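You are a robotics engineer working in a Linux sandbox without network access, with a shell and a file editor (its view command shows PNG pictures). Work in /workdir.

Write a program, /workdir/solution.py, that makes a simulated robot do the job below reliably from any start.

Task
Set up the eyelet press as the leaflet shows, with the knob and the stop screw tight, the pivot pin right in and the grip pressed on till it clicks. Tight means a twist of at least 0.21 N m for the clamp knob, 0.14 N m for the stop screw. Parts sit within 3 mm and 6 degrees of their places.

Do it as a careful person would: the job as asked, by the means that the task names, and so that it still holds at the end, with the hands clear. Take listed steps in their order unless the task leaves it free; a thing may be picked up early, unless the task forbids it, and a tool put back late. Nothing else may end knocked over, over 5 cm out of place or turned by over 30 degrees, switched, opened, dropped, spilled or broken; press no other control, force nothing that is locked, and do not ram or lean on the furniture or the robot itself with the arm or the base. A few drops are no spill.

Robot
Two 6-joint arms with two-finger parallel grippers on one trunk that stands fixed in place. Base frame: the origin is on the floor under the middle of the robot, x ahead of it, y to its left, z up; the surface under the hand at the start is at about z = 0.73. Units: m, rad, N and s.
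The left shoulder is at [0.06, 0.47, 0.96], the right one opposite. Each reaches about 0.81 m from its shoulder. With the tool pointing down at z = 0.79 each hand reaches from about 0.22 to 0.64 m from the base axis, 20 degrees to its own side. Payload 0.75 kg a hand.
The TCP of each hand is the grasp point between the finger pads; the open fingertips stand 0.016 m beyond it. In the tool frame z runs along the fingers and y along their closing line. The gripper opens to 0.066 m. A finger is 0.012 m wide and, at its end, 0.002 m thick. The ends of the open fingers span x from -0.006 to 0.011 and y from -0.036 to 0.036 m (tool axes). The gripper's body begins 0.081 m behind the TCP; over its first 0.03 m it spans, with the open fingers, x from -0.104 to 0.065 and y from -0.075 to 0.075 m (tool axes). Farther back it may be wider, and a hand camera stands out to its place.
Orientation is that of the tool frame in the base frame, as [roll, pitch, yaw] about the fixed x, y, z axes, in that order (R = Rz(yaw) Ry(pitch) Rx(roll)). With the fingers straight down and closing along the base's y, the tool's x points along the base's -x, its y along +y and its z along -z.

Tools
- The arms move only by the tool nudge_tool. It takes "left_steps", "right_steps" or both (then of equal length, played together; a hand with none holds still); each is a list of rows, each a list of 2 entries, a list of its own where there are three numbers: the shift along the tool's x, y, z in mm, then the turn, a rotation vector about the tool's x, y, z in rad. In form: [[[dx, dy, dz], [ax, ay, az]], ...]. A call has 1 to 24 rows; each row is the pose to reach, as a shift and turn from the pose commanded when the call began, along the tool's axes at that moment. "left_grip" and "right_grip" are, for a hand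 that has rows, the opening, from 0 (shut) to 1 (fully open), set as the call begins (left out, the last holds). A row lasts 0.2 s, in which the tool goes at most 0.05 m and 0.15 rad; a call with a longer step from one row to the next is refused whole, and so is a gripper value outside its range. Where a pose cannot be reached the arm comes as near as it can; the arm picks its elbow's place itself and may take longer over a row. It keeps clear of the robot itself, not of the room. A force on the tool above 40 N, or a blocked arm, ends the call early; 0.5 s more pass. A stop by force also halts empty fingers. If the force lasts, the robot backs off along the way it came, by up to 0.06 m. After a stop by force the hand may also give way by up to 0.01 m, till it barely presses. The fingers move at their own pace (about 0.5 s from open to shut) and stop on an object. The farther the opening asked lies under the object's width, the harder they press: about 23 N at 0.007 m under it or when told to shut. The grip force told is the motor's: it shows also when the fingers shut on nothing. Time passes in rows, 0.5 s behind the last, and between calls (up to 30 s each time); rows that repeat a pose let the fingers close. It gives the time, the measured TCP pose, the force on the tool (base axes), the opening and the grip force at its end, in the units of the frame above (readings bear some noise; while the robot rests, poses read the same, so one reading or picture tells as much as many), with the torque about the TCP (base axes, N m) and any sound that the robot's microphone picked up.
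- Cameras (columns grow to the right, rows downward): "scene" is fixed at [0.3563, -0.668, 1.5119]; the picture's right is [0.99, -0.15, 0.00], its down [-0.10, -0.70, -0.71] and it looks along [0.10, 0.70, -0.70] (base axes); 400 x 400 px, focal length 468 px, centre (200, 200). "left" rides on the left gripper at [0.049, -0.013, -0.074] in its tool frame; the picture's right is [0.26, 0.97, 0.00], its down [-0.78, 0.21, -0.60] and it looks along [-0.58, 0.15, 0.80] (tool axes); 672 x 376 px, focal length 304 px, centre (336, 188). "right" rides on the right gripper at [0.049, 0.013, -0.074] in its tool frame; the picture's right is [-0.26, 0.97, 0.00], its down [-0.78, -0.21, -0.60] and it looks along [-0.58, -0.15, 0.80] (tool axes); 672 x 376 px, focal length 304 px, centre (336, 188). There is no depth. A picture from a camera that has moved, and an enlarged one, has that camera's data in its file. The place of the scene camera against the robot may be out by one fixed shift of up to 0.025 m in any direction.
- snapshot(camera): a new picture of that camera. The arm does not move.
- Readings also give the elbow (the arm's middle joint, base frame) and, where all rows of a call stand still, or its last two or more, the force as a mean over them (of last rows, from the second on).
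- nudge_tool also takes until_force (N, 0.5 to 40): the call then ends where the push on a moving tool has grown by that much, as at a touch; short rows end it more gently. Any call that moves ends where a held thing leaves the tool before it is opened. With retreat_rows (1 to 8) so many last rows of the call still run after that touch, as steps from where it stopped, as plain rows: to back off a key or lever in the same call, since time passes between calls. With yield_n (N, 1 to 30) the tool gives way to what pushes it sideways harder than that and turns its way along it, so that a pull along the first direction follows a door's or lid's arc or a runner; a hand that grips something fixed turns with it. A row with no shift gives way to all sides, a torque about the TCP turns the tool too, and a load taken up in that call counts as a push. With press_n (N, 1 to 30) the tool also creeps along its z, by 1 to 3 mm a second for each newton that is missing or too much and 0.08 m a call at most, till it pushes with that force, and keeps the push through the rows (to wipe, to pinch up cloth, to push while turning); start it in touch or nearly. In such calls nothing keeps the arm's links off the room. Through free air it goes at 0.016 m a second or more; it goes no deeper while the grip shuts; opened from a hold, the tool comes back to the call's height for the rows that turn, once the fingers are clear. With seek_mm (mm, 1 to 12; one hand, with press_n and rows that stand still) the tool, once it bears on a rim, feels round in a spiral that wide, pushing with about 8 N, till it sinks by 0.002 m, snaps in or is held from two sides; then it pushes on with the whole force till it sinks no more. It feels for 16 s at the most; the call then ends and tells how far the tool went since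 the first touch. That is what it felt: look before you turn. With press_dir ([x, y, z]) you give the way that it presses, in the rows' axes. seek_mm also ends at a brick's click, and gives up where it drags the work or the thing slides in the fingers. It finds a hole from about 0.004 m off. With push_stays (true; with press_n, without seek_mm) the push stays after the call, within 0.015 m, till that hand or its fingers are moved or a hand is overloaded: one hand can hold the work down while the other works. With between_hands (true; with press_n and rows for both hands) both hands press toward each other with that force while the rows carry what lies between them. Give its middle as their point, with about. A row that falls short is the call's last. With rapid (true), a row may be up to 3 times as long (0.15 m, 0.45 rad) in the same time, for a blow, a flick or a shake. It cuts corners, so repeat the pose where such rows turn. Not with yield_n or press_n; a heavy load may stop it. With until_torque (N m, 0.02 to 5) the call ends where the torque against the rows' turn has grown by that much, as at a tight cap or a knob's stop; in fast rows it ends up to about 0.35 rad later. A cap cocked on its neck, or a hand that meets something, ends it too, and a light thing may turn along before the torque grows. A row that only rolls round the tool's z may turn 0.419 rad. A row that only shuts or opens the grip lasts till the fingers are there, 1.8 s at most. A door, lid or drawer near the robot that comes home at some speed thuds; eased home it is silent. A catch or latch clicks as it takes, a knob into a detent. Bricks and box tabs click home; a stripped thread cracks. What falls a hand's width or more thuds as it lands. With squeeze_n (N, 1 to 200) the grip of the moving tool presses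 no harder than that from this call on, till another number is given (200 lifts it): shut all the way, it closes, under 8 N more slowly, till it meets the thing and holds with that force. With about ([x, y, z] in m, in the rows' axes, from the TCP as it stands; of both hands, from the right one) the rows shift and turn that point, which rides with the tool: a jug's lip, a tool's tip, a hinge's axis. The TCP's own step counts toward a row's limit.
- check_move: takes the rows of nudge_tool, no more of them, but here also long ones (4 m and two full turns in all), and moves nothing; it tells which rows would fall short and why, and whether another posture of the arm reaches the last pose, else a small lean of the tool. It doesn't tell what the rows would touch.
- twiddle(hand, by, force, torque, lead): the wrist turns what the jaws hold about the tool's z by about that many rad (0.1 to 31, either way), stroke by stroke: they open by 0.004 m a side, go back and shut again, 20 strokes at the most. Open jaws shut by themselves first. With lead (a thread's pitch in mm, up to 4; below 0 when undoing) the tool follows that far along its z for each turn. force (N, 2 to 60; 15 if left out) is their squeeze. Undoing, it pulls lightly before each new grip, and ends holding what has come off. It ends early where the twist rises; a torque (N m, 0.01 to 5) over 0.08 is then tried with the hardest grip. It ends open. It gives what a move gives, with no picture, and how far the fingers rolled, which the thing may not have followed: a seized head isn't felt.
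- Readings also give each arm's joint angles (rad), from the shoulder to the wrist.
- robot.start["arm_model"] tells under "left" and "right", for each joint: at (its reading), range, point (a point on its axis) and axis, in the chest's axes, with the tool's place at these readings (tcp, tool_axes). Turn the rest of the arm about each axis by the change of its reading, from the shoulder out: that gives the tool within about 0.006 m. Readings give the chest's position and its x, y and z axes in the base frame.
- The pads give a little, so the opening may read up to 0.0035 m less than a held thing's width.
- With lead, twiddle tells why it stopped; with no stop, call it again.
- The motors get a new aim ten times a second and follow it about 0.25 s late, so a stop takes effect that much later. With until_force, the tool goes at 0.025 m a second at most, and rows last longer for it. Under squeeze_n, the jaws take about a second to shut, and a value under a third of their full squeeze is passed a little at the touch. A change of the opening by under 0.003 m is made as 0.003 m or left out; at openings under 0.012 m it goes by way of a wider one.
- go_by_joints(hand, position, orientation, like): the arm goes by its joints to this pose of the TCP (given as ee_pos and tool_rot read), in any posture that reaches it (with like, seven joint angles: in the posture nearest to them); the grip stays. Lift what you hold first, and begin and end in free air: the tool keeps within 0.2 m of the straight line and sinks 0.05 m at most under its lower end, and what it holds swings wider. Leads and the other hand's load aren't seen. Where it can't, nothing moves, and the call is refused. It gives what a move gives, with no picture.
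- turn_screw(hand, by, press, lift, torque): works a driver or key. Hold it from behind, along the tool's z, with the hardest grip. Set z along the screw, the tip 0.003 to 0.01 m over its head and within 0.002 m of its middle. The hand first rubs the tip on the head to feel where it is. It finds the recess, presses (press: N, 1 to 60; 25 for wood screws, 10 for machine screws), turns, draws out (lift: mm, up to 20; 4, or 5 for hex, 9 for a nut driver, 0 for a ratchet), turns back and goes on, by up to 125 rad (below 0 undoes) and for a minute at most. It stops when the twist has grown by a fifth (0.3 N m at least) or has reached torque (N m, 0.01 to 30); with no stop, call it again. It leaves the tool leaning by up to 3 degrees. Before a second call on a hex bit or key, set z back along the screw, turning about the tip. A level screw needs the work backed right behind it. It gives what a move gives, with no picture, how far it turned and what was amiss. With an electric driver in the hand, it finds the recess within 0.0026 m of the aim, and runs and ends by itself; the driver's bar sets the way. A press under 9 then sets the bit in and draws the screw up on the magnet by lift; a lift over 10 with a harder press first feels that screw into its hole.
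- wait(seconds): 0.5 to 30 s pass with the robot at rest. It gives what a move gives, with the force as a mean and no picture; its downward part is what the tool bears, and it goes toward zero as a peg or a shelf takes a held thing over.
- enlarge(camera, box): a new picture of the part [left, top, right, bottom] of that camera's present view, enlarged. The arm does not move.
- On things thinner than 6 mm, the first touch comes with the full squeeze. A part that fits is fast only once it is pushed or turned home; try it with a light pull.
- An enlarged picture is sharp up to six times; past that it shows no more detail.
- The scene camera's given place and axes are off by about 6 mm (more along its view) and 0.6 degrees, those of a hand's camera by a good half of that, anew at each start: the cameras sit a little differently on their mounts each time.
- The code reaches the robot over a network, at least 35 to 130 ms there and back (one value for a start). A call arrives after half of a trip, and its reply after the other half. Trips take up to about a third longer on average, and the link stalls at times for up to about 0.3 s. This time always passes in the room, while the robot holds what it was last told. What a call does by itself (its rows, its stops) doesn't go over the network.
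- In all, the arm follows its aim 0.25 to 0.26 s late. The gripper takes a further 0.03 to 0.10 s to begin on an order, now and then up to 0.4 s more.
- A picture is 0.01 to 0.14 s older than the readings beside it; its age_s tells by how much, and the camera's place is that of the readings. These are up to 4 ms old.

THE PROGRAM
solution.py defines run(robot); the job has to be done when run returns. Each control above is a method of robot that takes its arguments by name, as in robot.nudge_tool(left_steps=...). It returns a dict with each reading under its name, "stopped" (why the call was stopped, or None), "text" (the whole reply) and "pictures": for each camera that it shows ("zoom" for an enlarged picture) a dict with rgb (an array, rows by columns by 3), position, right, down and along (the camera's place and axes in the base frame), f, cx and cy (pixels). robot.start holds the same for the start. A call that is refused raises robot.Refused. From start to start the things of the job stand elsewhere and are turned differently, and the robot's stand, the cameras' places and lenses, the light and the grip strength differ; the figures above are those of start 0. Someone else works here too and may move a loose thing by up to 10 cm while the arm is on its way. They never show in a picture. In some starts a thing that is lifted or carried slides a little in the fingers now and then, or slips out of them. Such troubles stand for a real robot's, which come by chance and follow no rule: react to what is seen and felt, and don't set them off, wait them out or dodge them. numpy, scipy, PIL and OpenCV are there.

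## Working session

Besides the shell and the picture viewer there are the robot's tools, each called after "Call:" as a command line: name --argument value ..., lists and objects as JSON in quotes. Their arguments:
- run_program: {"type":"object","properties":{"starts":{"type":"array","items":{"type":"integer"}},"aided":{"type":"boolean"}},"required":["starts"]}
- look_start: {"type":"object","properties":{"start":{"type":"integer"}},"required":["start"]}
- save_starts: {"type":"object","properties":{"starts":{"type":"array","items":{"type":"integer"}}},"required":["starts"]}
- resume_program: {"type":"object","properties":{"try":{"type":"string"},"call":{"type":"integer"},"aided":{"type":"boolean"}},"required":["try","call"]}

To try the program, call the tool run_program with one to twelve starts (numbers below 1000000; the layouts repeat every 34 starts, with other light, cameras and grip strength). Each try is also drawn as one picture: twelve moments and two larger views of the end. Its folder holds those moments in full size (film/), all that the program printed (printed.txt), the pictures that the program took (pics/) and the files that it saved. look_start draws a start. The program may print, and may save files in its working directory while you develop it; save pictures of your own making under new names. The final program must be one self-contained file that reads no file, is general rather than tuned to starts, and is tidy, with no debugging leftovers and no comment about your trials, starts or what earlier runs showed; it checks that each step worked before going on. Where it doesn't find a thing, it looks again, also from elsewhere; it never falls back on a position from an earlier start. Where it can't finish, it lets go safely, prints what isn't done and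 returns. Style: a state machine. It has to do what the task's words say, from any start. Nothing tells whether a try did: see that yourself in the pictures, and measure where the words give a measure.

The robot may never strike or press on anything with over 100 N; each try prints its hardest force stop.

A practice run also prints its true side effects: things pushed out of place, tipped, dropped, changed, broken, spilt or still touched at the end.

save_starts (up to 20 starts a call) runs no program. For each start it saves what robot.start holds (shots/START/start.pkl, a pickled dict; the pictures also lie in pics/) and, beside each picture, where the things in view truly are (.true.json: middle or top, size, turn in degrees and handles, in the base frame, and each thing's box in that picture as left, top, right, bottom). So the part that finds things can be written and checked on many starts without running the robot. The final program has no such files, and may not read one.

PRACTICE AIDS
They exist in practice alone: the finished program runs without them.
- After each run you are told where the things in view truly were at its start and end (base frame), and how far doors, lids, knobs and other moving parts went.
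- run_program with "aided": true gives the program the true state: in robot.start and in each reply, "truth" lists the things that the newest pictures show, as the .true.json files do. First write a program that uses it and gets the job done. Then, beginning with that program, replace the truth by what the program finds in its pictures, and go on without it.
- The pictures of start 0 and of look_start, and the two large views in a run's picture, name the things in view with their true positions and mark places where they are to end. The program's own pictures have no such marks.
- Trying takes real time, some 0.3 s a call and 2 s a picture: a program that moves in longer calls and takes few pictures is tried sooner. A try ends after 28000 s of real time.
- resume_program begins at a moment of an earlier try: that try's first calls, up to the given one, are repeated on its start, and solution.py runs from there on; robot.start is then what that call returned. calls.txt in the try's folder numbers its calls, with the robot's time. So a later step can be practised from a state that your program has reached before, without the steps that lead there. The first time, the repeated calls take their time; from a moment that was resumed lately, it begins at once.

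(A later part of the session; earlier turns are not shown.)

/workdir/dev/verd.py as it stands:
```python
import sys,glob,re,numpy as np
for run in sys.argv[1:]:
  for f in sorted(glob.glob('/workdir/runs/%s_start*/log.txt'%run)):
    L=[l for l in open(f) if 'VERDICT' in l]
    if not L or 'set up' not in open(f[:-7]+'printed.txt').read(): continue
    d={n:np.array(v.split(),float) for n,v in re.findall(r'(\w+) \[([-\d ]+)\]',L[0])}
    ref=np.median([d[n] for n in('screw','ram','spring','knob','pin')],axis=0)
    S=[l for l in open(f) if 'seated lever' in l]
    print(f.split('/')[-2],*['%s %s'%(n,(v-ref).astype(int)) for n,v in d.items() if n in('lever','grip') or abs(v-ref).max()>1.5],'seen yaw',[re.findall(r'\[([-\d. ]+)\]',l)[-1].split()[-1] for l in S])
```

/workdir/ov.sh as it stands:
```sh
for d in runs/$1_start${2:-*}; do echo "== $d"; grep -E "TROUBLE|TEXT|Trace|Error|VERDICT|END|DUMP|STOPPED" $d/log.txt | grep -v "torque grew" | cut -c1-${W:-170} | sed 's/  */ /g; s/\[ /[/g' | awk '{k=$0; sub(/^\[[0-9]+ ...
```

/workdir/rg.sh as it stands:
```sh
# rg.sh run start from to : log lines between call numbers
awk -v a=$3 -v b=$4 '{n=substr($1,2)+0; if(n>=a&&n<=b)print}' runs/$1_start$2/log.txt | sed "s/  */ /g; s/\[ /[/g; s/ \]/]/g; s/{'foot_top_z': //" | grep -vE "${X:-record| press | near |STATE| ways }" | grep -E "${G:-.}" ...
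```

Call:
run_program --starts '[171,178,136,206,207,208,209,211,213,214,216,219]' --aided true

```text
start 171: the program ran to its end; ended at 2139 s after 778 calls; force stops 1, the hardest at 40 N; side effects: none; picture: runs/056_start171/film.png
truly, at the start (base frame, m): die shoe middle [0.272, 0.179, 0.735], turned -92.0 degrees; eyelet die middle [0.334, 0.28, 0.742], turned 22.0 degrees; return spring middle [0.369, 0.029, 0.743], turned 145.0 degrees; press ram middle [0.37, 0.401, 0.797], turned -82.0 degrees; press lever middle [0.553, -0.067, 0.762], turned -172.0 degrees; pivot pin middle [0.461, -0.077, 0.755], turned -47.0 degrees; clamp knob middle [0.439, 0.298, 0.744], turned -92.0 degrees; stop screw middle [0.398, 0.261, 0.741], turned -12.0 degrees; lever grip middle [0.535, -0.151, 0.759], turned -47.0 degrees; tooling rack middle [0.313, 0.364, 0.752], turned -82.0 degrees; eyelet press leaflet middle [0.73, 0.21, 0.863], turned -82.0 degrees; lever rest middle [0.527, -0.098, 0.742], turned -47.0 degrees
truly, at the end (base frame, m): die shoe middle [0.423, 0.097, 0.749], turned -77.0 degrees; eyelet die middle [0.455, 0.104, 0.756], turned -21.0 degrees; return spring middle [0.455, 0.104, 0.863], turned -177.0 degrees; press ram middle [0.455, 0.104, 0.831], turned -144.0 degrees; press lever middle [0.464, 0.066, 0.894], turned 104.0 degrees; pivot pin middle [0.436, 0.145, 0.894], turned -76.0 degrees; clamp knob middle [0.397, 0.09, 0.755], turned 172.0 degrees; stop screw middle [0.464, 0.067, 0.858], turned -151.0 degrees; lever grip middle [0.485, -0.021, 0.893], turned 17.0 degrees; rewind button middle [0.275, 0.622, 0.747], turned -77.0 degrees; brake ring middle [0.332, 0.635, 0.751], turned -77.0 degrees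; small parts board middle [0.299, 0.653, 0.741], turned -77.0 degrees; spring drum middle [0.319, 0.687, 0.746], turned -77.0 degrees; tooling rack middle [0.313, 0.364, 0.752], turned -81.0 degrees
Trouble while fitting the lever: the lever's width shows that it lies on another side
The press is set up.

start 178: the program ran to its end; ended at 2133 s after 800 calls; force stops 0; side effects: none; picture: runs/056_start178/film.png
truly, at the start (base frame, m): die shoe middle [0.341, -0.14, 0.735], turned 31.0 degrees; eyelet die middle [0.367, 0.142, 0.742], turned -7.0 degrees; return spring middle [0.271, 0.296, 0.743], turned -27.0 degrees; press ram middle [0.492, 0.338, 0.797], turned -90.0 degrees; press lever middle [0.62, -0.186, 0.762], turned 150.0 degrees; pivot pin middle [0.542, -0.137, 0.755], turned -85.0 degrees; clamp knob middle [0.466, 0.166, 0.744], turned 113.0 degrees; stop screw middle [0.417, 0.396, 0.746], turned 93.0 degrees; lever grip middle [0.555, -0.242, 0.759], turned -85.0 degrees; tooling rack middle [0.43, 0.311, 0.752], turned -90.0 degrees; lever rest middle [0.581, -0.194, 0.742], turned -85.0 degrees
truly, at the end (base frame, m): die shoe middle [0.456, 0.017, 0.749], turned -83.0 degrees; eyelet die middle [0.489, 0.022, 0.756], turned -78.0 degrees; return spring middle [0.489, 0.022, 0.863], turned -17.0 degrees; press ram middle [0.488, 0.021, 0.831], turned -126.0 degrees; press lever middle [0.493, -0.018, 0.894], turned 103.0 degrees; pivot pin middle [0.473, 0.064, 0.894], turned -83.0 degrees; clamp knob middle [0.429, 0.014, 0.755], turned 179.0 degrees; stop screw middle [0.493, -0.017, 0.858], turned 54.0 degrees; lever grip middle [0.505, -0.106, 0.893], turned 10.0 degrees; board cover middle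 [0.515, -0.56, 0.743], turned 7.0 degrees
Trouble while fitting the screw: the left arm was stopped: the held thing left the tool
The press is set up.

start 136: the program ran to its end; ended at 2675 s after 1027 calls; force stops 0; side effects: none; picture: runs/056_start136/film.png
truly, at the start (base frame, m): die shoe middle [0.449, 0.027, 0.735], turned 37.0 degrees; eyelet die middle [0.529, 0.167, 0.742], turned 111.0 degrees; return spring middle [0.346, 0.043, 0.743], turned 83.0 degrees; press ram middle [0.462, 0.241, 0.797], turned -72.0 degrees; press lever middle [0.574, -0.23, 0.762], turned -171.0 degrees; pivot pin middle [0.483, -0.241, 0.755], turned -46.0 degrees; clamp knob middle [0.541, 0.322, 0.744], turned 20.0 degrees; stop screw middle [0.427, 0.302, 0.741], turned 154.0 degrees; lever grip middle [0.558, -0.314, 0.759], turned -46.0 degrees; tooling rack middle [0.411, 0.196, 0.752], turned -72.0 degrees; lever rest middle [0.549, -0.261, 0.742], turned -46.0 degrees; rewind button middle [0.369, 0.477, 0.747], turned -76.0 degrees
truly, at the end (base frame, m): die shoe middle [0.521, -0.048, 0.749], turned -76.0 degrees; eyelet die middle [0.553, -0.039, 0.756], turned 15.0 degrees; return spring middle [0.552, -0.039, 0.863], turned 59.0 degrees; press ram middle [0.553, -0.04, 0.831], turned 161.0 degrees; press lever middle [0.562, -0.078, 0.894], turned -79.0 degrees; pivot pin middle [0.533, 0.001, 0.894], turned -76.0 degrees; clamp knob middle [0.495, -0.054, 0.755], turned 147.0 degrees; stop screw middle [0.562, -0.076, 0.858], turned -87.0 degrees; lever grip middle [0.583, -0.164, 0.893], turned 16.0 degrees; rewind button middle [0.369, 0.477, 0.747], turned -76.0 degrees; spring drum middle [0.412, 0.542,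 0.746], turned -76.0 degrees; small parts board middle [0.392, 0.508, 0.741], turned -76.0 degrees; brake ring middle [0.425, 0.49, 0.751], turned -76.0 degrees; lower tape shell middle [0.266, 0.759, 0.74], turned -96.0 degrees; tape spool middle [0.295, 0.848, 0.737], turned -61.0 degrees
Trouble while fitting the screw: the screw does not go in
Trouble while fitting the ram: the left arm cannot follow a line
Trouble while fitting the lever: the lever's width shows that it lies on another side
The press is set up.

start 206: the program ran to its end; ended at 2470 s after 929 calls; force stops 0; side effects: none; picture: runs/056_start206/film.png
truly, at the start (base frame, m): die shoe middle [0.395, 0.303, 0.735], turned 63.0 degrees; eyelet die middle [0.383, -0.019, 0.742], turned -58.0 degrees; return spring middle [0.363, 0.175, 0.743], turned -22.0 degrees; press ram middle [0.552, 0.246, 0.797], turned -79.0 degrees; press lever middle [0.532, -0.195, 0.762], turned 171.0 degrees; pivot pin middle [0.441, -0.177, 0.755], turned -64.0 degrees; clamp knob middle [0.624, 0.227, 0.744], turned 103.0 degrees; stop screw middle [0.509, 0.218, 0.753], turned -23.0 degrees; lever grip middle [0.49, -0.27, 0.759], turned -65.0 degrees; tooling rack middle [0.496, 0.207, 0.752], turned -79.0 degrees; lever rest middle [0.497, -0.216, 0.742], turned -64.0 degrees
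truly, at the end (base frame, m): die shoe middle [0.553, -0.042, 0.749], turned -79.0 degrees; eyelet die middle [0.585, -0.036, 0.756], turned -130.0 degrees; return spring middle [0.585, -0.036, 0.863], turned 144.0 degrees; press ram middle [0.585, -0.036, 0.831], turned 110.0 degrees; press lever middle [0.593, -0.074, 0.894], turned 109.0 degrees; pivot pin middle [0.567, 0.006, 0.894], turned -79.0 degrees; clamp knob middle [0.526, -0.047, 0.755], turned 121.0 degrees; stop screw middle [0.592, -0.073, 0.858], turned -79.0 degrees; lever grip middle [0.611, -0.161, 0.893], turned 13.0 degrees; small parts board middle [0.45, 0.519, 0.741], turned -79.0 degrees; brake ring middle [0.482, 0.5, 0.751], turned -79.0 degrees; lower tape shell middle [0.336, 0.775, 0.74], turned -99.0 degrees
Trouble while fitting the spring: the spring is not in its seat
Trouble while fitting the spring: the spring lies otherwise than was thought
The press is set up.

start 207: the program ran to its end; ended at 1965 s after 729 calls; force stops 0; side effects: none; picture: runs/056_start207/film.png
truly, at the start (base frame, m): die shoe middle [0.293, 0.047, 0.735], turned 74.0 degrees; eyelet die middle [0.379, 0.384, 0.742], turned -167.0 degrees; return spring middle [0.451, 0.212, 0.74], turned -2.0 degrees; press ram middle [0.56, 0.315, 0.797], turned -92.0 degrees; press lever middle [0.333, -0.15, 0.762], turned 144.0 degrees; pivot pin middle [0.26, -0.094, 0.755], turned -91.0 degrees; clamp knob middle [0.502, 0.147, 0.744], turned -78.0 degrees; stop screw middle [0.42, 0.174, 0.741], turned 53.0 degrees; lever grip middle [0.262, -0.199, 0.759], turned -91.0 degrees; lever rest middle [0.293, -0.154, 0.742], turned -91.0 degrees; tooling rack middle [0.497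, 0.289, 0.752], turned -92.0 degrees
truly, at the end (base frame, m): die shoe middle [0.429, 0.008, 0.749], turned -93.0 degrees; eyelet die middle [0.462, 0.006, 0.756], turned 134.0 degrees; press ram middle [0.462, 0.007, 0.831], turned -105.0 degrees; press lever middle [0.459, -0.033, 0.894], turned 84.0 degrees; pivot pin middle [0.455, 0.051, 0.894], turned -94.0 degrees; clamp knob middle [0.402, 0.01, 0.755], turned 168.0 degrees; stop screw middle [0.459, -0.031, 0.858], turned 179.0 degrees; lever grip middle [0.453, -0.121, 0.892], turned -2.0 degrees; board cover middle [0.381, -0.57, 0.743], turned -4.0 degrees; small parts board middle [0.472, 0.577, 0.741], turned -94.0 degrees
Trouble while fitting the die: the die is not where it was
The press is set up.

start 208: the program ran to its end; ended at 2264 s after 855 calls; force stops 0; side effects: none; picture: runs/056_start208/film.png
truly, at the start (base frame, m): die shoe middle [0.389, 0.113, 0.735], turned 68.0 degrees; eyelet die middle [0.439, 0.098, 0.752], turned -125.0 degrees; return spring middle [0.323, 0.257, 0.74], turned 151.0 degrees; press ram middle [0.493, 0.346, 0.797], turned -95.0 degrees; press lever middle [0.483, -0.192, 0.762], turned 136.0 degrees; pivot pin middle [0.42, -0.126, 0.755], turned -99.0 degrees; clamp knob middle [0.532, 0.163, 0.744], turned 72.0 degrees; stop screw middle [0.369, 0.244, 0.738], turned -5.0 degrees; lever grip middle [0.406, -0.23, 0.759], turned -100.0 degrees; tooling rack middle [0.428, 0.323, 0.752], turned -95.0 degrees; lever rest middle [0.443, -0.19, 0.742], turned -99.0 degrees
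truly, at the end (base frame, m): die shoe middle [0.48, 0.03, 0.749], turned -98.0 degrees; eyelet die middle [0.513, 0.025, 0.756], turned 158.0 degrees; return spring middle [0.512, 0.025, 0.863], turned -70.0 degrees; press ram middle [0.512, 0.025, 0.831], turned 29.0 degrees; press lever middle [0.507, -0.014, 0.894], turned 82.0 degrees; pivot pin middle [0.509, 0.07, 0.894], turned -98.0 degrees; stop screw middle [0.507, -0.012, 0.858], turned 92.0 degrees; lever grip middle [0.495, -0.102, 0.892], turned -6.0 degrees; board cover middle [0.389, -0.543, 0.743], turned -8.0 degrees
Trouble while fitting the shoe: the die has slipped out
Trouble while fitting the ram: the ram has slipped out
The press is set up.

start 209: the program ran to its end; ended at 2808 s after 1043 calls; force stops 0; side effects: none; picture: runs/056_start209/film.png
truly, at the start (base frame, m): die shoe middle [0.321, 0.023, 0.735], turned 86.0 degrees; eyelet die middle [0.242, 0.147, 0.742], turned 111.0 degrees; return spring middle [0.531, 0.28, 0.743], turned 86.0 degrees; press ram middle [0.379, 0.294, 0.797], turned -56.0 degrees; press lever middle [0.517, -0.09, 0.762], turned -153.0 degrees; pivot pin middle [0.433, -0.129, 0.755], turned -28.0 degrees; clamp knob middle [0.444, 0.174, 0.744], turned 97.0 degrees; stop screw middle [0.311, 0.239, 0.753], turned -109.0 degrees; lever grip middle [0.527, -0.175, 0.759], turned -28.0 degrees; tooling rack middle [0.344, 0.236, 0.752], turned -56.0 degrees; lever rest middle [0.502, -0.128, 0.742], turned -28.0 degrees
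truly, at the end (base frame, m): die shoe middle [0.509, 0.006, 0.749], turned -57.0 degrees; eyelet die middle [0.536, 0.024, 0.756], turned -5.0 degrees; return spring middle [0.537, 0.025, 0.863], turned -5.0 degrees; press ram middle [0.537, 0.025, 0.831], turned -17.0 degrees; press lever middle [0.558, -0.008, 0.894], turned 118.0 degrees; pivot pin middle [0.505, 0.057, 0.894], turned -58.0 degrees; clamp knob middle [0.486, -0.008, 0.755], turned 145.0 degrees; stop screw middle [0.557, -0.007, 0.858], turned -136.0 degrees; lever grip middle [0.606, -0.083, 0.893], turned 34.0 degrees
Trouble while fitting the screw: the screw lies otherwise than was thought
Trouble while fitting the screw: the screw lies otherwise than was thought
Trouble while fitting the ram: the ram has slipped out
Trouble while fitting the ram: the ram is not where it was
Trouble while fitting the ram: the ram is not where it was
Trouble while fitting the ram: the ram is not where it was
Trouble while fitting the ram: the ram is not where it was
Trouble while fitting the ram: the ram is not where it was
Trouble while fitting the ram: the ram lies otherwise than was thought
The press is set up.

start 211: the program ran to its end; ended at 2415 s after 928 calls; force stops 0; side effects: none; picture: runs/056_start211/film.png
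truly, at the start (base frame, m): die shoe middle [0.576, -0.252, 0.735], turned 41.0 degrees; eyelet die middle [0.306, -0.028, 0.742], turned 50.0 degrees; return spring middle [0.322, 0.165, 0.743], turned -26.0 degrees; press ram middle [0.522, 0.224, 0.797], turned -56.0 degrees; press lever middle [0.368, -0.291, 0.762], turned 153.0 degrees; pivot pin middle [0.288, -0.246, 0.755], turned -82.0 degrees; clamp knob middle [0.496, 0.022, 0.744], turned 151.0 degrees; stop screw middle [0.476, 0.22, 0.753], turned -14.0 degrees; lever grip middle [0.306, -0.35, 0.759], turned -82.0 degrees; lever rest middle [0.329, -0.301, 0.742], turned -82.0 degrees; tooling rack middle [0.487, 0.166, 0.752], turned -56.0 degrees
truly, at the end (base frame, m): die shoe middle [0.457, -0.129, 0.749], turned -87.0 degrees; eyelet die middle [0.49, -0.127, 0.756], turned -52.0 degrees; return spring middle [0.489, -0.126, 0.863], turned -36.0 degrees; press ram middle [0.489, -0.126, 0.831], turned -10.0 degrees; press lever middle [0.491, -0.166, 0.894], turned 88.0 degrees; pivot pin middle [0.477, -0.083, 0.894], turned -87.0 degrees; clamp knob middle [0.429, -0.13, 0.755], turned 109.0 degrees; stop screw middle [0.491, -0.165, 0.858], turned -86.0 degrees; lever grip middle [0.496, -0.254, 0.893], turned -180.0 degrees; lower tape shell middle [0.355, 0.711, 0.74], turned -107.0 degrees; rewind button middle [0.403, 0.414, 0.747], turned -87.0 degrees; spring drum middle [0.458, 0.471, 0.746], turned -87.0 degrees; small parts board middle [0.432, 0.441, 0.741], turned -87.0 degrees; brake ring middle [0.461, 0.418, 0.751], turned -87.0 degrees; tape spool middle [0.399, 0.793, 0.737], turned -72.0 degrees; board cover middle [0.478, -0.708, 0.743], turned 3.0 degrees
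Trouble while fitting the shoe: the shoe has slipped out
Trouble while fitting the spring: the spring is not where it was
Trouble while fitting the ram: the ram has slipped out
Trouble while fitting the ram: the ram is not where it was
Trouble while fitting the ram: the ram has slipped out
Trouble while fitting the ram: the ram lies otherwise than was thought
Trouble while fitting the ram: the right arm was stopped: the held thing left the tool
The press is set up.

start 213: the program ran to its end; ended at 2398 s after 881 calls; force stops 0; side effects: none; picture: runs/056_start213/film.png
truly, at the start (base frame, m): die shoe middle [0.238, 0.01, 0.735], turned 156.0 degrees; return spring middle [0.336, -0.07, 0.757], turned -78.0 degrees; press ram middle [0.345, 0.283, 0.797], turned -76.0 degrees; press lever middle [0.431, -0.247, 0.762], turned 149.0 degrees; pivot pin middle [0.353, -0.197, 0.755], turned -86.0 degrees; clamp knob middle [0.356, 0.179, 0.744], turned -144.0 degrees; stop screw middle [0.333, 0.086, 0.741], turned -108.0 degrees; lever grip middle [0.364, -0.301, 0.759], turned -86.0 degrees; tooling rack middle [0.291, 0.241, 0.752], turned -76.0 degrees; lever rest middle [0.391, -0.254, 0.742], turned -86.0 degrees; eyelet press leaflet middle [0.669, 0.016, 0.863], turned -90.0 degrees
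truly, at the end (base frame, m): die shoe middle [0.355, -0.063, 0.749], turned -89.0 degrees; eyelet die middle [0.388, -0.062, 0.756], turned -73.0 degrees; return spring middle [0.389, -0.062, 0.863], turned -23.0 degrees; press ram middle [0.388, -0.062, 0.831], turned 1.0 degrees; press lever middle [0.389, -0.101, 0.894], turned 95.0 degrees; pivot pin middle [0.378, -0.018, 0.894], turned -91.0 degrees; clamp knob middle [0.328, -0.064, 0.755], turned 117.0 degrees; stop screw middle [0.389, -0.1, 0.858], turned 156.0 degrees; lever grip middle [0.392, -0.19, 0.893], turned 4.0 degrees; spring drum middle [0.377, 0.536, 0.746], turned -89.0 degrees; small parts board middle [0.349, 0.507, 0.741], turned -89.0 degrees; brake ring middle [0.378, 0.483, 0.751], turned -89.0 degrees; board cover middle [0.357, -0.643, 0.743], turned 1.0 degrees; lower tape shell middle [0.281, 0.779, 0.74], turned -109.0 degrees; sewing tape leaflet middle [0.599, 0.683, 0.863], turned -89.0 degrees
The press is set up.

start 214: the program ran to its end; ended at 2558 s after 893 calls; force stops 1, the hardest at 40 N; side effects: none; picture: runs/056_start214/film.png
truly, at the start (base frame, m): die shoe middle [0.314, 0.106, 0.735], turned 19.0 degrees; return spring middle [0.383, 0.087, 0.74], turned -170.0 degrees; press ram middle [0.248, 0.441, 0.797], turned -64.0 degrees; press lever middle [0.433, -0.032, 0.762], turned -164.0 degrees; pivot pin middle [0.343, -0.054, 0.755], turned -39.0 degrees; clamp knob middle [0.424, 0.315, 0.744], turned 55.0 degrees; stop screw middle [0.333, 0.271, 0.741], turned -144.0 degrees; lever grip middle [0.427, -0.117, 0.759], turned -39.0 degrees; eyelet press leaflet middle [0.607, 0.394, 0.863], turned -54.0 degrees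; lever rest middle [0.411, -0.066, 0.742], turned -39.0 degrees; tooling rack middle [0.204, 0.389, 0.752], turned -64.0 degrees
truly, at the end (base frame, m): die shoe middle [0.404, 0.154, 0.749], turned -57.0 degrees; eyelet die middle [0.432, 0.171, 0.756], turned 154.0 degrees; return spring middle [0.431, 0.172, 0.863], turned -34.0 degrees; press ram middle [0.431, 0.172, 0.831], turned -163.0 degrees; press lever middle [0.453, 0.139, 0.894], turned -60.0 degrees; pivot pin middle [0.399, 0.204, 0.894], turned -57.0 degrees; clamp knob middle [0.381, 0.139, 0.755], turned 140.0 degrees; stop screw middle [0.452, 0.14, 0.858], turned -140.0 degrees; lever grip middle [0.501, 0.064, 0.893], turned 34.0 degrees; tooling rack middle [0.204, 0.389, 0.752], turned -64.0 degrees
Trouble while fitting the die: the left arm was stopped: the held thing left the tool
Trouble while fitting the die: the die has slipped out
Trouble while fitting the knob: the knob is not where it was
The press is set up.

start 216: the program ran to its end; ended at 4834 s after 2328 calls; force stops 67, the hardest at 40 N; side effects: none; picture: runs/056_start216/film.png
truly, at the start (base frame, m): die shoe middle [0.366, 0.25, 0.735], turned 102.0 degrees; eyelet die middle [0.637, 0.032, 0.742], turned -174.0 degrees; return spring middle [0.55, 0.238, 0.743], turned -116.0 degrees; press ram middle [0.441, 0.131, 0.797], turned -42.0 degrees; press lever middle [0.644, -0.336, 0.762], turned 134.0 degrees; pivot pin middle [0.583, -0.267, 0.755], turned -101.0 degrees; clamp knob middle [0.615, 0.076, 0.744], turned -67.0 degrees; stop screw middle [0.437, 0.073, 0.753], turned -68.0 degrees; lever grip middle [0.566, -0.371, 0.759], turned -102.0 degrees; tooling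 rack middle [0.421, 0.066, 0.752], turned -42.0 degrees; rewind button middle [0.371, 0.398, 0.747], turned -79.0 degrees; brake ring middle [0.428, 0.409, 0.751], turned -79.0 degrees; small parts board middle [0.395, 0.428, 0.741], turned -79.0 degrees; button spring middle [0.361, 0.45, 0.745], turned -79.0 degrees; spring drum middle [0.417, 0.461, 0.746], turned -79.0 degrees
truly, at the end (base frame, m): die shoe middle [0.494, -0.135, 0.761], turned -79.0 degrees; eyelet die middle [0.538, -0.125, 0.756], turned 157.0 degrees; return spring middle [0.55, 0.238, 0.743], turned -116.0 degrees; press ram middle [0.441, 0.131, 0.797], turned -42.0 degrees; press lever middle [0.644, -0.336, 0.762], turned 133.0 degrees; pivot pin middle [0.583, -0.267, 0.755], turned -105.0 degrees; clamp knob middle [0.465, -0.141, 0.762], turned 14.0 degrees; stop screw middle [0.437, 0.073, 0.753], turned -68.0 degrees; lever grip middle [0.566, -0.371, 0.759], turned -102.0 degrees; tape spool middle [0.315, 0.772, 0.737], turned -64.0 degrees; sewing tape leaflet middle [0.611, 0.644, 0.863], turned -79.0 degrees
Trouble while fitting the die: the die is not in its seat
Trouble while fitting the die: there is no way to handle the die
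Trouble while fitting the die: the fingers missed the die
Trouble while fitting the die: there is no way to handle the die
Trouble while fitting the die: the right arm cannot follow a line
Trouble while fitting the die: there is no way to handle the die
Trouble while fitting the die: there is no way to handle the die
Trouble while fitting the knob: the knob is not in its seat
Trouble while fitting the shoe: the shoe is not in its seat
Trouble while fitting the shoe: the knob was not found
Trouble while fitting the shoe: the shoe does not go in
Trouble while fitting the shoe: the shoe does not go in
Trouble while fitting the shoe: the shoe does not go in
Trouble while fitting the shoe: the shoe does not go in
Trouble while fitting the shoe: the shoe does not go in
Trouble while fitting the shoe: the shoe does not go in
Trouble while fitting the shoe: the shoe does not go in
Trouble while fitting the shoe: the shoe does not go in
Trouble while fitting the shoe: the shoe is not in its seat
Trouble while fitting the shoe: the shoe was not found
Trouble while fitting the shoe: the shoe is not in its seat
Trouble while fitting the shoe: the shoe was not found
Trouble while fitting the shoe: the shoe is not in its seat
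Trouble while fitting the shoe: the shoe was not found
Not fitted, or not confirmed: shoe, knob, screw, spring, ram, lever, pin, grip

start 219: the program ran to its end; ended at 1877 s after 657 calls; force stops 0; side effects: none; picture: runs/056_start219/film.png
truly, at the start (base frame, m): die shoe middle [0.499, 0.147, 0.735], turned -52.0 degrees; return spring middle [0.363, 0.343, 0.743], turned 173.0 degrees; press ram middle [0.396, 0.483, 0.797], turned -88.0 degrees; press lever middle [0.371, -0.061, 0.762], turned 170.0 degrees; pivot pin middle [0.281, -0.042, 0.755], turned -65.0 degrees; clamp knob middle [0.437, 0.433, 0.744], turned 37.0 degrees; stop screw middle [0.308, 0.28, 0.741], turned -25.0 degrees; lever grip middle [0.329, -0.136, 0.759], turned -65.0 degrees; lever rest middle [0.337, -0.082, 0.742], turned -65.0 degrees; tooling rack middle [0.335, 0.452, 0.752], turned -88.0 degrees
truly, at the end (base frame, m): die shoe middle [0.352, 0.154, 0.749], turned -77.0 degrees; eyelet die middle [0.384, 0.161, 0.756], turned -68.0 degrees; return spring middle [0.384, 0.161, 0.863], turned 126.0 degrees; press ram middle [0.384, 0.161, 0.831], turned -164.0 degrees; press lever middle [0.393, 0.123, 0.894], turned 108.0 degrees; pivot pin middle [0.366, 0.202, 0.894], turned -77.0 degrees; clamp knob middle [0.326, 0.148, 0.755], turned -159.0 degrees; stop screw middle [0.393, 0.124, 0.858], turned -150.0 degrees; lever grip middle [0.412, 0.036, 0.893], turned 15.0 degrees; brake ring middle [0.266, 0.693, 0.751], turned -77.0 degrees; small parts board middle [0.234, 0.712, 0.741], turned -77.0 degrees; tooling rack middle [0.334, 0.452, 0.752], turned -88.0 degrees; board cover middle [0.469, -0.414, 0.743], turned 13.0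 degrees
The press is set up.
```

```bash
cd /workdir; python dev/verd.py 056 | cut -c1-150 | tail -30; W=115 bash ov.sh 056 216 | head -70
```

```text
056_start136 lever [-1 -1  0] grip [-1 -1 -1] seen yaw ['-2.74', '-0.79', '-0.04', '-2.15', '0.']
056_start171 lever [0 0 0] grip [ 0 -1 -1] seen yaw ['-2.75', '-1.59', '0.43', '-1.55', '0.02']
056_start178 lever [ 0 -1  0] grip [ 1 -1 -1] seen yaw ['-0.27', '-0.03', '2.18', '-1.92']
056_start206 lever [0 0 0] grip [ 1  0 -1] seen yaw ['-0.12', '0.15', '2.1', '-1.88']
056_start207 lever [ 0 -1  0] grip [ 1  0 -2] seen yaw ['1.8', '2.4', '-2.07', '1.66', '1.75']
056_start208 lever [ 1 -1  0] grip [ 2 -1 -2] seen yaw ['-1.69', '0.81', '1.87', '1.9', '2.']
056_start209 lever [0 0 0] grip [ 0 -1 -1] seen yaw ['-1.29', '-2.75', '-0.72', '-2.7', '-2.47', '-0.14']
056_start211 lever [ 0 -1  0] grip [ 0 -1 -1] seen yaw ['-0.08', '0.55', '1.89', '-0.02', '0.04']
056_start213 lever [0 0 0] grip [ 2  0 -1] seen yaw ['-0.04', '-1.89', '2.02', '-1.89']
056_start214 die [ 0 -2  0] lever [ 0 -1  0] grip [ 0 -2 -1] seen yaw ['1.6', '-0.14', '-2.21', '-0.18']
056_start219 lever [-1  0  0] grip [-2  0 -1] seen yaw ['-2.21', '0.27', '-2.14', '0.02']
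== runs/056_start216
[72] DUMP sur real 149 robot 70
[305] TROUBLE the die is not in its seat 
[315] TROUBLE there is no way to handle the die 
[348] TROUBLE the fingers missed the die 
[361] TROUBLE there is no way to handle the die 
[384] TROUBLE the right arm cannot follow a line 
[430] TROUBLE there is no way to handle the die 
   (x2)
[535] TROUBLE the knob is not in its seat 
[547] STOPPED nudge_tool stopped in row 3 (right hand): the force on the tool passed its limit at 40 N (the reading
[569] TROUBLE the shoe is not in its seat 
[698] TROUBLE the knob was not found 
[721] STOPPED nudge_tool stopped in row 8 (right hand): the force on the tool passed its limit at 40 N (the reading
[744] STOPPED nudge_tool stopped in row 6 (right hand): the force on the tool passed its limit at 40 N (the reading
[758] STOPPED nudge_tool stopped in row 8 (right hand): the force on the tool passed its limit at 40 N (the reading
[771] STOPPED nudge_tool stopped in row 7 (right hand): the force on the tool passed its limit at 40 N (the reading
   (x2)
[799] STOPPED nudge_tool stopped in row 5 (right hand): the force on the tool passed its limit at 40 N (the reading
[812] STOPPED nudge_tool stopped in row 7 (right hand): the force on the tool passed its limit at 40 N (the reading
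[824] STOPPED nudge_tool stopped in row 6 (right hand): the force on the tool passed its limit at 40 N (the reading
[835] TROUBLE the shoe does not go in 
[885] STOPPED nudge_tool stopped in row 4 (right hand): the force on the tool passed its limit at 40 N (the reading
[897] STOPPED nudge_tool stopped in row 8 (right hand): the force on the tool passed its limit at 40 N (the reading
[933] STOPPED nudge_tool stopped in row 4 (right hand): the force on the tool passed its limit at 40 N (the reading
[948] STOPPED nudge_tool stopped in row 3 (right hand): the force on the tool passed its limit at 40 N (the reading
[960] STOPPED nudge_tool stopped in row 9 (right hand): the force on the tool passed its limit at 40 N (the reading
[974] STOPPED nudge_tool stopped in row 4 (right hand): the force on the tool passed its limit at 40 N (the reading
[989] STOPPED nudge_tool stopped in row 2 (right hand): the force on the tool passed its limit at 40 N (the reading
[992] TROUBLE the shoe does not go in 
[1034] STOPPED nudge_tool stopped in row 8 (right hand): the force on the tool passed its limit at 40 N (the readin
[1046] STOPPED nudge_tool stopped in row 9 (right hand): the force on the tool passed its limit at 40 N (the readin
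[1060] STOPPED nudge_tool stopped in row 7 (right hand): the force on the tool passed its limit at 40 N (the readin
[1072] STOPPED nudge_tool stopped in row 6 (right hand): the force on the tool passed its limit at 40 N (the readin
[1084] STOPPED nudge_tool stopped in row 8 (right hand): the force on the tool passed its limit at 40 N (the readin
[1095] STOPPED nudge_tool stopped in row 7 (right hand): the force on the tool passed its limit at 40 N (the readin
   (x2)
[1119] STOPPED nudge_tool stopped in row 8 (right hand): the force on the tool passed its limit at 40 N (the readin
[1133] STOPPED nudge_tool stopped in row 7 (right hand): the force on the tool passed its limit at 40 N (the readin
[1147] STOPPED nudge_tool stopped in row 6 (right hand): the force on the tool passed its limit at 40 N (the readin
[1150] TROUBLE the shoe does not go in 
[1191] STOPPED nudge_tool stopped in row 9 (right hand): the force on the tool passed its limit at 40 N (the readin
   (x3)
[1227] STOPPED nudge_tool stopped in row 7 (right hand): the force on the tool passed its limit at 40 N (the readin
   (x6)
[1304] TROUBLE the shoe does not go in 
[1341] STOPPED nudge_tool stopped in row 8 (right hand): the force on the tool passed its limit at 40 N (the readin
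[1357] STOPPED nudge_tool stopped in row 6 (right hand): the force on the tool passed its limit at 40 N (the readin
[1371] STOPPED nudge_tool stopped in row 7 (right hand): the force on the tool passed its limit at 40 N (the readin
[1385] STOPPED nudge_tool stopped in row 5 (right hand): the force on the tool passed its limit at 40 N (the readin
[1399] STOPPED nudge_tool stopped in row 7 (right hand): the force on the tool passed its limit at 40 N (the readin
   (x2)
[1425] STOPPED nudge_tool stopped in row 6 (right hand): the force on the tool passed its limit at 40 N (the readin
   (x2)
[1453] STOPPED nudge_tool stopped in row 7 (right hand): the force on the tool passed its limit at 40 N (the readin
[1467] STOPPED nudge_tool stopped in row 8 (right hand): the force on the tool passed its limit at 40 N (the readin
[1470] TROUBLE the shoe does not go in 
[1542] STOPPED nudge_tool stopped in row 3 (right hand): the force on the tool passed its limit at 40 N (the readin
[1558] STOPPED nudge_tool stopped in row 2 (right hand): the force on the tool passed its limit at 40 N (the readin
[1578] STOPPED nudge_tool stopped in row 9 (right hand): the force on the tool passed its limit at 40 N (the readin
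   (x2)
[1607] STOPPED nudge_tool stopped in row 4 (right hand): the force on the tool passed its limit at 40 N (the readin
[1619] STOPPED nudge_tool stopped in row 3 (right hand): the force on the tool passed its limit at 40 N (the readin
[1631] TROUBLE the shoe does not go in 
[1669] STOPPED nudge_tool stopped in row 3 (right hand): the force on the tool passed its limit at 40 N (the readin
[1684] STOPPED nudge_tool stopped in row 7 (right hand): the force on the tool passed its limit at 40 N (the readin
[1711] STOPPED nudge_tool stopped in row 3 (right hand): the force on the tool passed its limit at 40 N (the readin
   (x2)
[1760] STOPPED nudge_tool stopped in row 4 (right hand): the force on the tool passed its limit at 40 N (the readin
   (x2)
```

```bash
cd /workdir && X='record|STATE| ways | press | near |inspect|try ' W=125 bash rg.sh 056 216 205 570 | grep -v "^\[[0-9]*\] centre\|drift" | head -90
```

```text
[212] at part [1.09 0.41 0.61]
[213] gripped knob 26.4 33
[215] PLAN knob l c1.2+0.0 t50
[227] step 13.5 0 19.7 [1.85 -2.13 -0.01]
[228] step 13.5 1.5 18.9 [1.57 -1.94 -0.01]
[234] gauge tilt 0.696 0.696 99 1.08
[237] step 13.5 0 19.2 [0.05 -2.33 -0.01]
[238] step 13.5 1.5 19.2 [-0.16 -5.08 -0.02]
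[242] gauge tilt 0.695 0.695 99 1.06
[246] step 13.5 0 19.2 [-0.64 -3.77 -0.01]
[247] step 13.5 1.5 19.1 [-0.3 -4.09 -0.02]
[251] gauge tilt 0.697 0.695 100 0.981
[255] step 13.5 0 19.1 [1.74 -0.74 -0.01]
[256] step 13.5 1.5 18.8 [1.96 -2.53 -0.01]
[260] gauge tilt 0.691 0.688 101 0.995
[264] step 13.5 0 15.3 [-1.29 -1.04 -0.]
[265] step 13.5 0 15 [-0.85 -1.38 -0.]
[285] MOVED knob by [-0.2 -0.98 2.] tilt 0 1 since 284
[286] MOVED shoe by [-18.64 -1.25 0.] tilt 0 0 since 285
[286] MOVED die by [11.95 -1.45 3.] tilt 0 89 since 285
[286] MOVED knob by [-19.01 1.89 -5.] tilt 1 11 since 285
[293] seated shoe 0.659 301 [-5.59 0.34 -0.17] [-0.18 0.1 0.] 0.624
[293] seated die 0.204 468 [0.2 0.05 8.35] [0.94 -0.37 -0.] 0.54
[299] seated shoe 0.622 233 [-1.32 -0.2 0.15] [0.01 -0.02 0.] 0.785
[299] seated die 0.306 511 [0.32 -0.3 1.53] [0.68 1.81 0.] 0.735
[305] seated shoe 0.57 334 [-1.24 0.54 0.01] [-0.31 0.1 0.] 0.754
[305] seated die 0.258 363 [-0.15 -0.13 -0.51] [0.19 0.98 -0.01] 0.722
[305] TRUE die [3.42 -7.79 28.61] yaw -146.0 tilt 89 
[305] TROUBLE the die is not in its seat 
[309] seated shoe 0.678 333 [0.98 0.25 -0.32] [0.06 0.12 -0.] 0.469
[309] TRUE shoe [-59.58 -6.88 18.53] yaw -78 tilt 0 
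[315] PLAN die 
[315] TROUBLE there is no way to handle the die 
[322] seated shoe 0.633 394 [5.47 0.1 -0.57] [0.17 0.13 -0.] 0.548
[329] seated shoe 0.515 478 [2.26 -0.06 -0.04] [0.02 -0.03 0.] 0.75
[335] seated shoe 0.605 341 [1.56 0.09 -0.13] [-0.04 0.1 0.] 0.498
[335] TRUE shoe [-59.52 -6.94 18.45] yaw -78 tilt 0 
[335] PLAN die r c11.9+2.1 t61 | r c1.0+2.1 t32 | r c0.4+2.4 t8 | r c8.9+2.4 t70
[344] MOVED shoe by [-6.85 1.43 0.] tilt 0 0 since 343
[344] MOVED die by [-1.71 6.49 -3.] tilt 89 65 since 343
[344] MOVED knob by [-9.99 1.07 -1.] tilt 11 11 since 343
[347] MOVED shoe by [-1.96 0.41 0.] tilt 0 0 since 346
[347] MOVED knob by [0.57 -2.16 -8.] tilt 11 0 since 346
[347] at part [0.49 -0.04 -1.09]
[348] MOVED die by [1.39 1.75 3.] tilt 67 65 since 347
[348] gripped die 14.4 33
[348] TROUBLE the fingers missed the die 
[350] MOVED die by [-2. -4.69 -3.] tilt 67 90 since 349
[351] MOVED shoe by [-2.16 -0.57 0.] tilt 0 0 since 350
[351] MOVED knob by [-1.96 0.41 0.] tilt 0 0 since 350
[355] seated shoe 0.52 431 [3.34 -0.6 -0.57] [-0.05 0.09 0.] 0.631
[361] seated shoe 0.634 324 [2.76 -0.21 0.24] [0.01 -0.07 0.] 0.494
[361] TRUE shoe [-71.29 -5.59 18.46] yaw -80 tilt 0 
[361] PLAN die 
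[361] TROUBLE there is no way to handle the die 
[367] seated shoe 0.505 484 [1.18 -0.53 -0.46] [-0.05 0.06 0.] 0.656
[373] seated shoe 0.57 413 [3.13 -0.05 -0.05] [0.1 -0.09 0.] 0.597
[379] seated shoe 0.555 438 [-0.04 -0.69 -0.36] [0.01 0.09 -0.] 0.693
[379] TRUE shoe [-71.36 -5.65 18.44] yaw -80 tilt 0 
[379] PLAN die r c8.1+2.6 t60 | r c0.7+2.6 t32 | r c0.3+2.1 t2 | r c3.5+2.1 t60
[384] TROUBLE the right arm cannot follow a line 
[389] seated shoe 0.512 481 [1.6 -0.53 -0.51] [-0.05 0.07 0.] 0.659
[396] seated shoe 0.591 412 [2.35 -0.08 0.01] [0.12 -0.12 0.] 0.541
[396] TRUE shoe [-71.39 -5.54 18.35] yaw -80 tilt 0 
[396] PLAN die 
[403] seated shoe 0.449 538 [-3.69 -0.63 -0.34] [-0. 0.12 0.] 0.557
[403] seated knob 0.245 579 [-0.52 0.75 13.33] [-1.75 -1.82 0.] 0.0579
[409] seated shoe 0.485 615 [-5.98 0.04 0.01] [0.02 -0.05 0.] 0.69
[409] seated knob 0.284 564 [0.37 0.44 12.56] [-0.3 2.35 0.] 0.231
[415] seated shoe 0.443 495 [-5.23 -0.88 -0.23] [0.01 -0.06 0.] 0.734
[415] seated knob 0.282 541 [0.24 -0.28 11.19] [-0.36 1.56 -0.] 0.478
[415] PLAN die 
[418] seated shoe 0.475 388 [2.81 -0.85 0.02] [0. 0.09 -0.] 0.751
[418] seated knob 0.249 468 [0. -0.14 5.58] [1.48 0.27 -0.] 0.642
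[424] seated shoe 0.53 451 [4.02 -0.06 0.22] [0.05 -0.12 0.] 0.691
[430] seated shoe 0.506 414 [3.45 -0.86 -0.46] [-0.08 -0.03 0.] 0.59
[430] PLAN die 
[430] TROUBLE there is no way to handle the die 
[433] seated shoe 0.484 460 [2.91 -0.72 -0.18] [0.04 0.11 -0.] 0.641
[440] seated shoe 0.594 342 [4.68 -0.47 -0.18] [0.07 -0.07 0.] 0.494
[447] seated shoe 0.617 391 [5.33 -0.52 -0.53] [0.04 0.11 -0.] 0.705
[447] TRUE shoe [-70.93 -5.49 18.14] yaw -80 tilt 0 
[447] PLAN die 
[447] TROUBLE there is no way to handle the die 
[451] seated shoe 0.536 426 [3.9 -0.4 0.01] [0.07 0.11 -0.] 0.619
[458] seated shoe 0.562 485 [0.34 -0.12 -0.12] [0.07 -0.08 0.] 0.618
[458] TRUE shoe [-70.93 -5.48 18.09] yaw -80 tilt 0 
[458] PLAN die r c6.4+2.1 t52 | r c0.8+2.1 t22 | r c0.3+2.1 t2 | r c3.1+2.1 t60
[471] at part [-0.85 -4.29 -4.57]
[472] MOVED die by [1.39 1.75 2.] tilt 90 90 since 471
```

```bash
cd /workdir && X='record| ways | press |try ' W=135 bash rg.sh 056 216 215 293 | cut -c1-130; sed -n '283,290p' runs/056_start216/calls.txt; grep "TRUE shoe" runs/056_start216/log.txt | head -3
```

```text
[215] inspect knob 0.802 227 [-0.38 0.38 -1.19] [-0.17 0.07 -0.2] 26.4
[215] STATE choosing knob
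[215] STATE fetching knob
[215] PLAN knob l c1.2+0.0 t50
[215] STATE inserting knob
[221] inspect knob 0.782 233 [0.23 -0.03 -0.43] [-0.01 -0.4 -0.01] 26.4
[223] inspect knob 0.782 230 [0.03 -0.02 0.] [0.02 0.07 0.03] 26.4
[223] near left shoe 0.713 179 [0.24 0.52 1.55] [0.2 0.36 1.44]
[223] near left knob 0.755 322 [0. -0.01 -0.04] [0.25 0.4 1.3]
[223] drift [0.25 0.19 0.3] off [-0.23 -0.08 0.]
[227] step 13.5 0 19.7 [1.85 -2.13 -0.01]
[228] step 13.5 1.5 18.9 [1.57 -1.94 -0.01]
[230] inspect knob 0.78 230 [-0.03 0.07 -0.09] [-0.11 -0.27 -0.14] 26.4
[230] near left shoe 0.723 175 [0.65 0.33 1.32] [0.19 0.35 1.46]
[230] near left knob 0.753 324 [0.01 -0.03 -0.07] [0.26 0.41 1.3]
[230] drift [0.61 0.09 0.28] off [2.25 -2.82 0.]
[234] gauge tilt 0.696 0.696 99 1.08
[234] near right shoe 0.848 334 [0.54 0.42 -0.43] [1.39 1.55 1.67]
[234] near right knob 0.687 220 [-0.45 -0.07 0.33] [1.45 1.55 1.62]
[234] drift [0.47 0.07 -0.19] off [2.33 -2.76 0.]
[237] step 13.5 0 19.2 [0.05 -2.33 -0.01]
[238] step 13.5 1.5 19.2 [-0.16 -5.08 -0.02]
[240] inspect knob 0.782 232 [-0.01 -0.02 0.03] [0.08 -0.01 0.1] 26.4
[240] near left shoe 0.739 207 [0.47 -0.16 0.81] [0.18 0.3 1.41]
[240] near left knob 0.752 324 [0.02 -0.02 -0.05] [0.27 0.42 1.29]
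[240] drift [0.45 -0.27 0.26] off [-0.04 -8.36 0.]
[242] gauge tilt 0.695 0.695 99 1.06
[242] near right shoe 0.833 332 [0.59 0.12 -0.5] [1.39 1.55 1.67]
[242] near right knob 0.7 218 [-0.56 0.16 0.13] [1.43 1.48 1.6]
[242] drift [0.53 -0.44 -0.04] off [-0.17 -8.19 0.]
[246] step 13.5 0 19.2 [-0.64 -3.77 -0.01]
[247] step 13.5 1.5 19.1 [-0.3 -4.09 -0.02]
[249] inspect knob 0.778 229 [-0.01 0. 0.05] [-0.02 0.05 -0.03] 26.4
[249] near left shoe 0.724 203 [0.33 0.13 0.97] [0.18 0.31 1.43]
[249] near left knob 0.744 323 [0.01 -0. -0.03] [0.27 0.42 1.29]
[249] drift [0.33 -0.05 0.23] off [1.03 -7.29 0.]
[251] gauge tilt 0.697 0.695 100 0.981
[251] near right shoe 0.83 335 [0.49 0.06 -0.41] [1.39 1.55 1.67]
[251] near right knob 0.706 218 [-0.47 -0.14 0.11] [1.44 1.5 1.59]
[251] drift [0.39 -0.17 0.01] off [0.94 -7.17 0.]
[255] step 13.5 0 19.1 [1.74 -0.74 -0.01]
[256] step 13.5 1.5 18.8 [1.96 -2.53 -0.01]
[258] inspect knob 0.778 229 [-0. 0.04 -0.01] [-0.05 -0.05 -0.06] 26.4
[258] near left shoe 0.737 199 [0.38 0.06 0.96] [0.17 0.32 1.44]
[258] near left knob 0.748 322 [-0. -0. -0.03] [0.26 0.42 1.3]
[258] drift [0.37 -0.11 0.24] off [2.96 -5.89 0.]
[260] gauge tilt 0.691 0.688 101 0.995
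[260] near right shoe 0.849 333 [0.39 0.04 -0.36] [1.39 1.55 1.67]
[260] near right knob 0.706 219 [-0.5 -0.03 0.16] [1.46 1.52 1.59]
[260] drift [0.42 -0.24 -0.06] off [2.9 -5.76 0.]
[264] step 13.5 0 15.3 [-1.29 -1.04 -0.]
[265] step 13.5 0 15 [-0.85 -1.38 -0.]
[266] inspect knob 0.74 230 [0.15 -0.03 -0.21] [0.01 -0.07 0.01] 26.4
[266] centre 0.76 [0.07 -0.75 0.] [-0.65 -1.62 1.88]
[268] inspect knob 0.732 233 [0.02 0.01 -0.05] [-0.02 -0.08 -0.02] 26.4
[268] centre 0.755 [0.1 -0.73 0.] [-0.37 -1.58 1.5]
[270] inspect knob 0.727 226 [-0.25 -0.06 -0.36] [0.03 -1.89 0.06] 26.4
[270] centre 0.742 [0.11 -0.79 0.] [-0.35 -1.37 -0.89]
[272] inspect knob 0.752 226 [0.01 0.1 0.4] [-0.19 0.96 -0.25] 26.4
[272] centre 0.752 [0.08 -0.75 0.] [-0.68 -1.71 -1.94]
[274] inspect knob 0.744 230 [0.04 -0.01 -0.08] [-0. -0.05 -0.] 26.4
[274] centre 0.747 [-0.18 -0.76 0.] [-0.35 -1.28 1.32]
[276] inspect knob 0.731 227 [0.02 -0.04 -0.] [0.09 0.07 0.11] 26.4
[276] centre 0.668 [-0. 0.3 0.] [-1.45 0.76 -2.61]
[278] inspect knob 0.747 228 [0. -0.03 0.07] [0.11 0.14 0.14] 26.4
[278] centre 0.815 [0.18 -0.65 0.] [0.27 -1.11 1.81]
[280] inspect knob 0.745 228 [0.03 -0. -0.09] [-0.05 -0.08 -0.06] 26.4
[280] centre 0.79 [0.15 -0.6 0.] [0.25 -0.71 1.1]
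[282] inspect knob 0.735 232 [0. 0.01 -0.08] [0. -0.15 0.] 26.4
[282] centre 0.802 [0.25 -0.24 0.] [0.27 0.05 -0.18]
[282] STATE releasing knob
[285] MOVED knob by [-0.2 -0.98 2.] tilt 0 1 since 284
[286] MOVED shoe by [-18.64 -1.25 0.] tilt 0 0 since 285
[286] MOVED die by [11.95 -1.45 3.] tilt 0 89 since 285
[286] MOVED knob by [-19.01 1.89 -5.] tilt 1 11 since 285
[288] STATE choosing knob
[288] STATE checking die
[293] seated shoe 0.659 301 [-5.59 0.34 -0.17] [-0.18 0.1 0.] 0.624
[293] seated die 0.204 468 [0.2 0.05 8.35] [0.94 -0.37 -0.] 0.54
283 627.5 s nudge_tool
284 628.9 s nudge_tool
285 629.6 s nudge_tool
286 630.8 s nudge_tool
287 636.4 s nudge_tool
288 638.3 s nudge_tool
289 644.1 s nudge_tool
290 649.5 s nudge_tool
[133] TRUE shoe [-42.74  -5.55  18.74] yaw -79 tilt 0 
[309] TRUE shoe [-59.58  -6.88  18.53] yaw -78 tilt 0 
[335] TRUE shoe [-59.52  -6.94  18.45] yaw -78 tilt 0 
```

```bash
cd /workdir && grep -n "def measure" -B1 -A75 src/i_sight.py | cut -c1-170 | head -130; ls runs/056_start216/dbg | awk -F_ '$1>=280 && $1<=310' | tr '\n' ' '
```

```text
132-
133:    def measure_mount(self, hand, views):
134-        """Finds where the camera sits on the hand from how it sees the fingers."""
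135-        jaws = jaws_shape(self.arms[hand].width)
136-        views = [view.moved(CAMERA[hand], ()) for view in views]
137-        starts = [pose(None, np.array(d) * MM) for d in itertools.product(range(-10, 11, 2), range(-10, 11, 2), range(-14, 15, 2))]
138-        starts = best_of([(views[-1].match(jaws, T, blur=4), T) for T in starts], 8)
139-        fit = max((fit_edges(jaws, T, views[-2:], spread(0.008, 0.005), (), (7, 4, 2), UPRIGHT, 200) for T in starts),
140-                  key=lambda f: f.support)
141-        fit = fit_edges(jaws, fit.T, views, spread(0.008, 0.006), (), (2, 1.5, 1), UPRIGHT)
142-        if fit.support > 0.45:
143-            self.calibration.mount[hand] = inv(fit.T) @ CAMERA[hand]
144-            self.calibration.mount_seen[hand] = (self.calibration.mount[hand], spread(0.0003, 0.004))
145-        note("mount", hand, fit.support, fit.T[:3, 3] / MM)
146-
147-    def search_press(self, hand, view):
148-        """Tries the press on each large blue patch of a picture."""
149-        press, fits = SHAPES["press"], [Fit(UPRIGHT)]
150-        _, red, yellow = tints(cv2.blur(view.rgb, (3, 3)), self.neutral[hand])
151-        for centre, _ in blobs((red < -0.2) & (yellow < -0.08), 250)[:3]:
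152-            spot, guesses = view.on_level(centre, BENCH_Z + 0.045), []
153-            if norm(spot - MIDDLE) < 0.45:
154-                for yaw in np.arange(-64, 73, 8) * DEG:
155-                    R = rot(EZ * yaw)
156-                    guesses.append(slid(view, press, pose(R, spot - R @ (-0.005, 0.025, 0.045)), 30))
157-                fits += [fit_edges(press, T, [view], spread(0.02, 0.08), (), (8, 6, 4, 3, 2, 1.5, 1), most=400)
158-                         for T in best_of(guesses, 5)]
159-        return max(fits, key=lambda f: f.support * min(1, f.count / 200))
160-
161-    def sight_press(self, hand, views, rough=False):
162-        """Fits the press in pictures taken from one posture and so corrects the calibration and the pictures' pose."""
163-        arm, press, T = self.arms[hand], SHAPES["press"], self.calibration.press
164-        others = self.screens(hand, ["press"])
165-        fit = fit_edges(press, T, views[:1], spread(0.003, 0.012), others, (5, 3, 2), most=400)
166-        if rough or fit.support < 0.55:
167-            eye, axis = views[0].T[:3, 3], views[0].T[:3, 2]
168-            guesses = [slid(views[0], press, shifted(turned(T, axis * roll * DEG, eye), axis * depth), 55 if rough else 25, others, 2.5)
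169-                       for roll in ((-7.5, -5, -2.5, 0, 2.5, 5, 7.5) if rough else (0,)) for depth in (-0.01, 0, 0.01)]
170-            fit = max([fit] + [fit_edges(press, G, views[:1], spread(0.02, 0.08), others, (8, 6, 4, 3, 2), most=400)
171-                               for G in best_of(guesses, 4 if rough else 2)], key=lambda f: f.support)
172-        fit = fit_edges(press, fit.T, views, spread(0.005, 0.03), others, (2.5, 1.5, 1))
173-        good = fit.support > 0.5 and fit.count > 100
174-        note("press", hand, fit.support, fit.count, (apply(fit.T, (0, 0, 0.08)) - apply(T, (0, 0, 0.08))) / MM)
175-        show("press", views[0], [(press, fit.T)], others, not good)
176-        if good:
177-            self.calibration.add(hand, arm.q, views[0].T, fit)
178-            for view in views:
179-                view.T = arm.camera()
180-        return good
181-
182-    def find_press(self, hand):
183-        """Looks down on the bench from high up until the press is made out."""
184-        views = []
185-        for x, y in ((0, 0), (0, -0.15), (0, 0.15), (-0.1, 0), (0.08, 0)):
186-            spot = MIDDLE + (x, y, 0) if self.calibration.press is None else self.calibration.press[:3, 3] + (x / 2, y / 2, 0)
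187-            if self.visit(hand, spot, 0.44, (-0.35, -0.15 * SIDE[hand], 1), without=["press"]):
188-                views.append(self.look(hand))
189-                self.neutral[hand] = bench_colour(views[-1])
190-                self.measure_mount(hand, views[-2:])
191-                view = views[-1].moved(self.arms[hand].camera(), [(jaws_shape(OPEN), inv(self.calibration.mount[hand]))])
192-                fit = self.search_press(hand, view)
193-                note("search", hand, fit.support, fit.count)
194-                show("search", view, [(SHAPES["press"], fit.T)])
195-                if fit.support > 0.52 and fit.count > 150:
196-                    self.calibration.add(hand, self.arms[hand].q, view.T, fit)
197-                    return
198-        raise Trouble("the press was not found")
199-
200-    def calibrate(self, hand):
201-        """Views the press from several sides, from afar at first; gives the pictures."""
202-        seen, views = 0, []
203-        for distance, side in ((0.4, (-0.8, 0.5, 1)), (0.36, (0, 0.6, 1)), (0.33, (-0.7, -0.3, 1)), (0.28, (-0.1, 0, 1)),
204-                               (0.26, (-0.2, 1.2, 1)), (0.24, (-1.2, 0.8, 1)), (0.24, (-1.1, -0.3, 1))):
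205-            spot = apply(self.calibration.press, (-0.01, 0.01, 0.07))
206-            if self.visit(hand, spot, distance, np.multiply(side, (1, -SIDE[hand], 1)), without=["press"], room=0.045):
207-                views.append(self.look(hand))
208-                seen += self.sight_press(hand, views[-1:], rough=seen < 3)
0280_102_held_knob.jpg 0282_103_held_knob.jpg 0293_104_seated_shoe.jpg 0293_105_seated_die.jpg 0299_106_seated_shoe.jpg 0299_107_seated_die.jpg 0305_108_seated_shoe.jpg 0305_109_seated_die.jpg 0309_110_seated_shoe.jpg 
```

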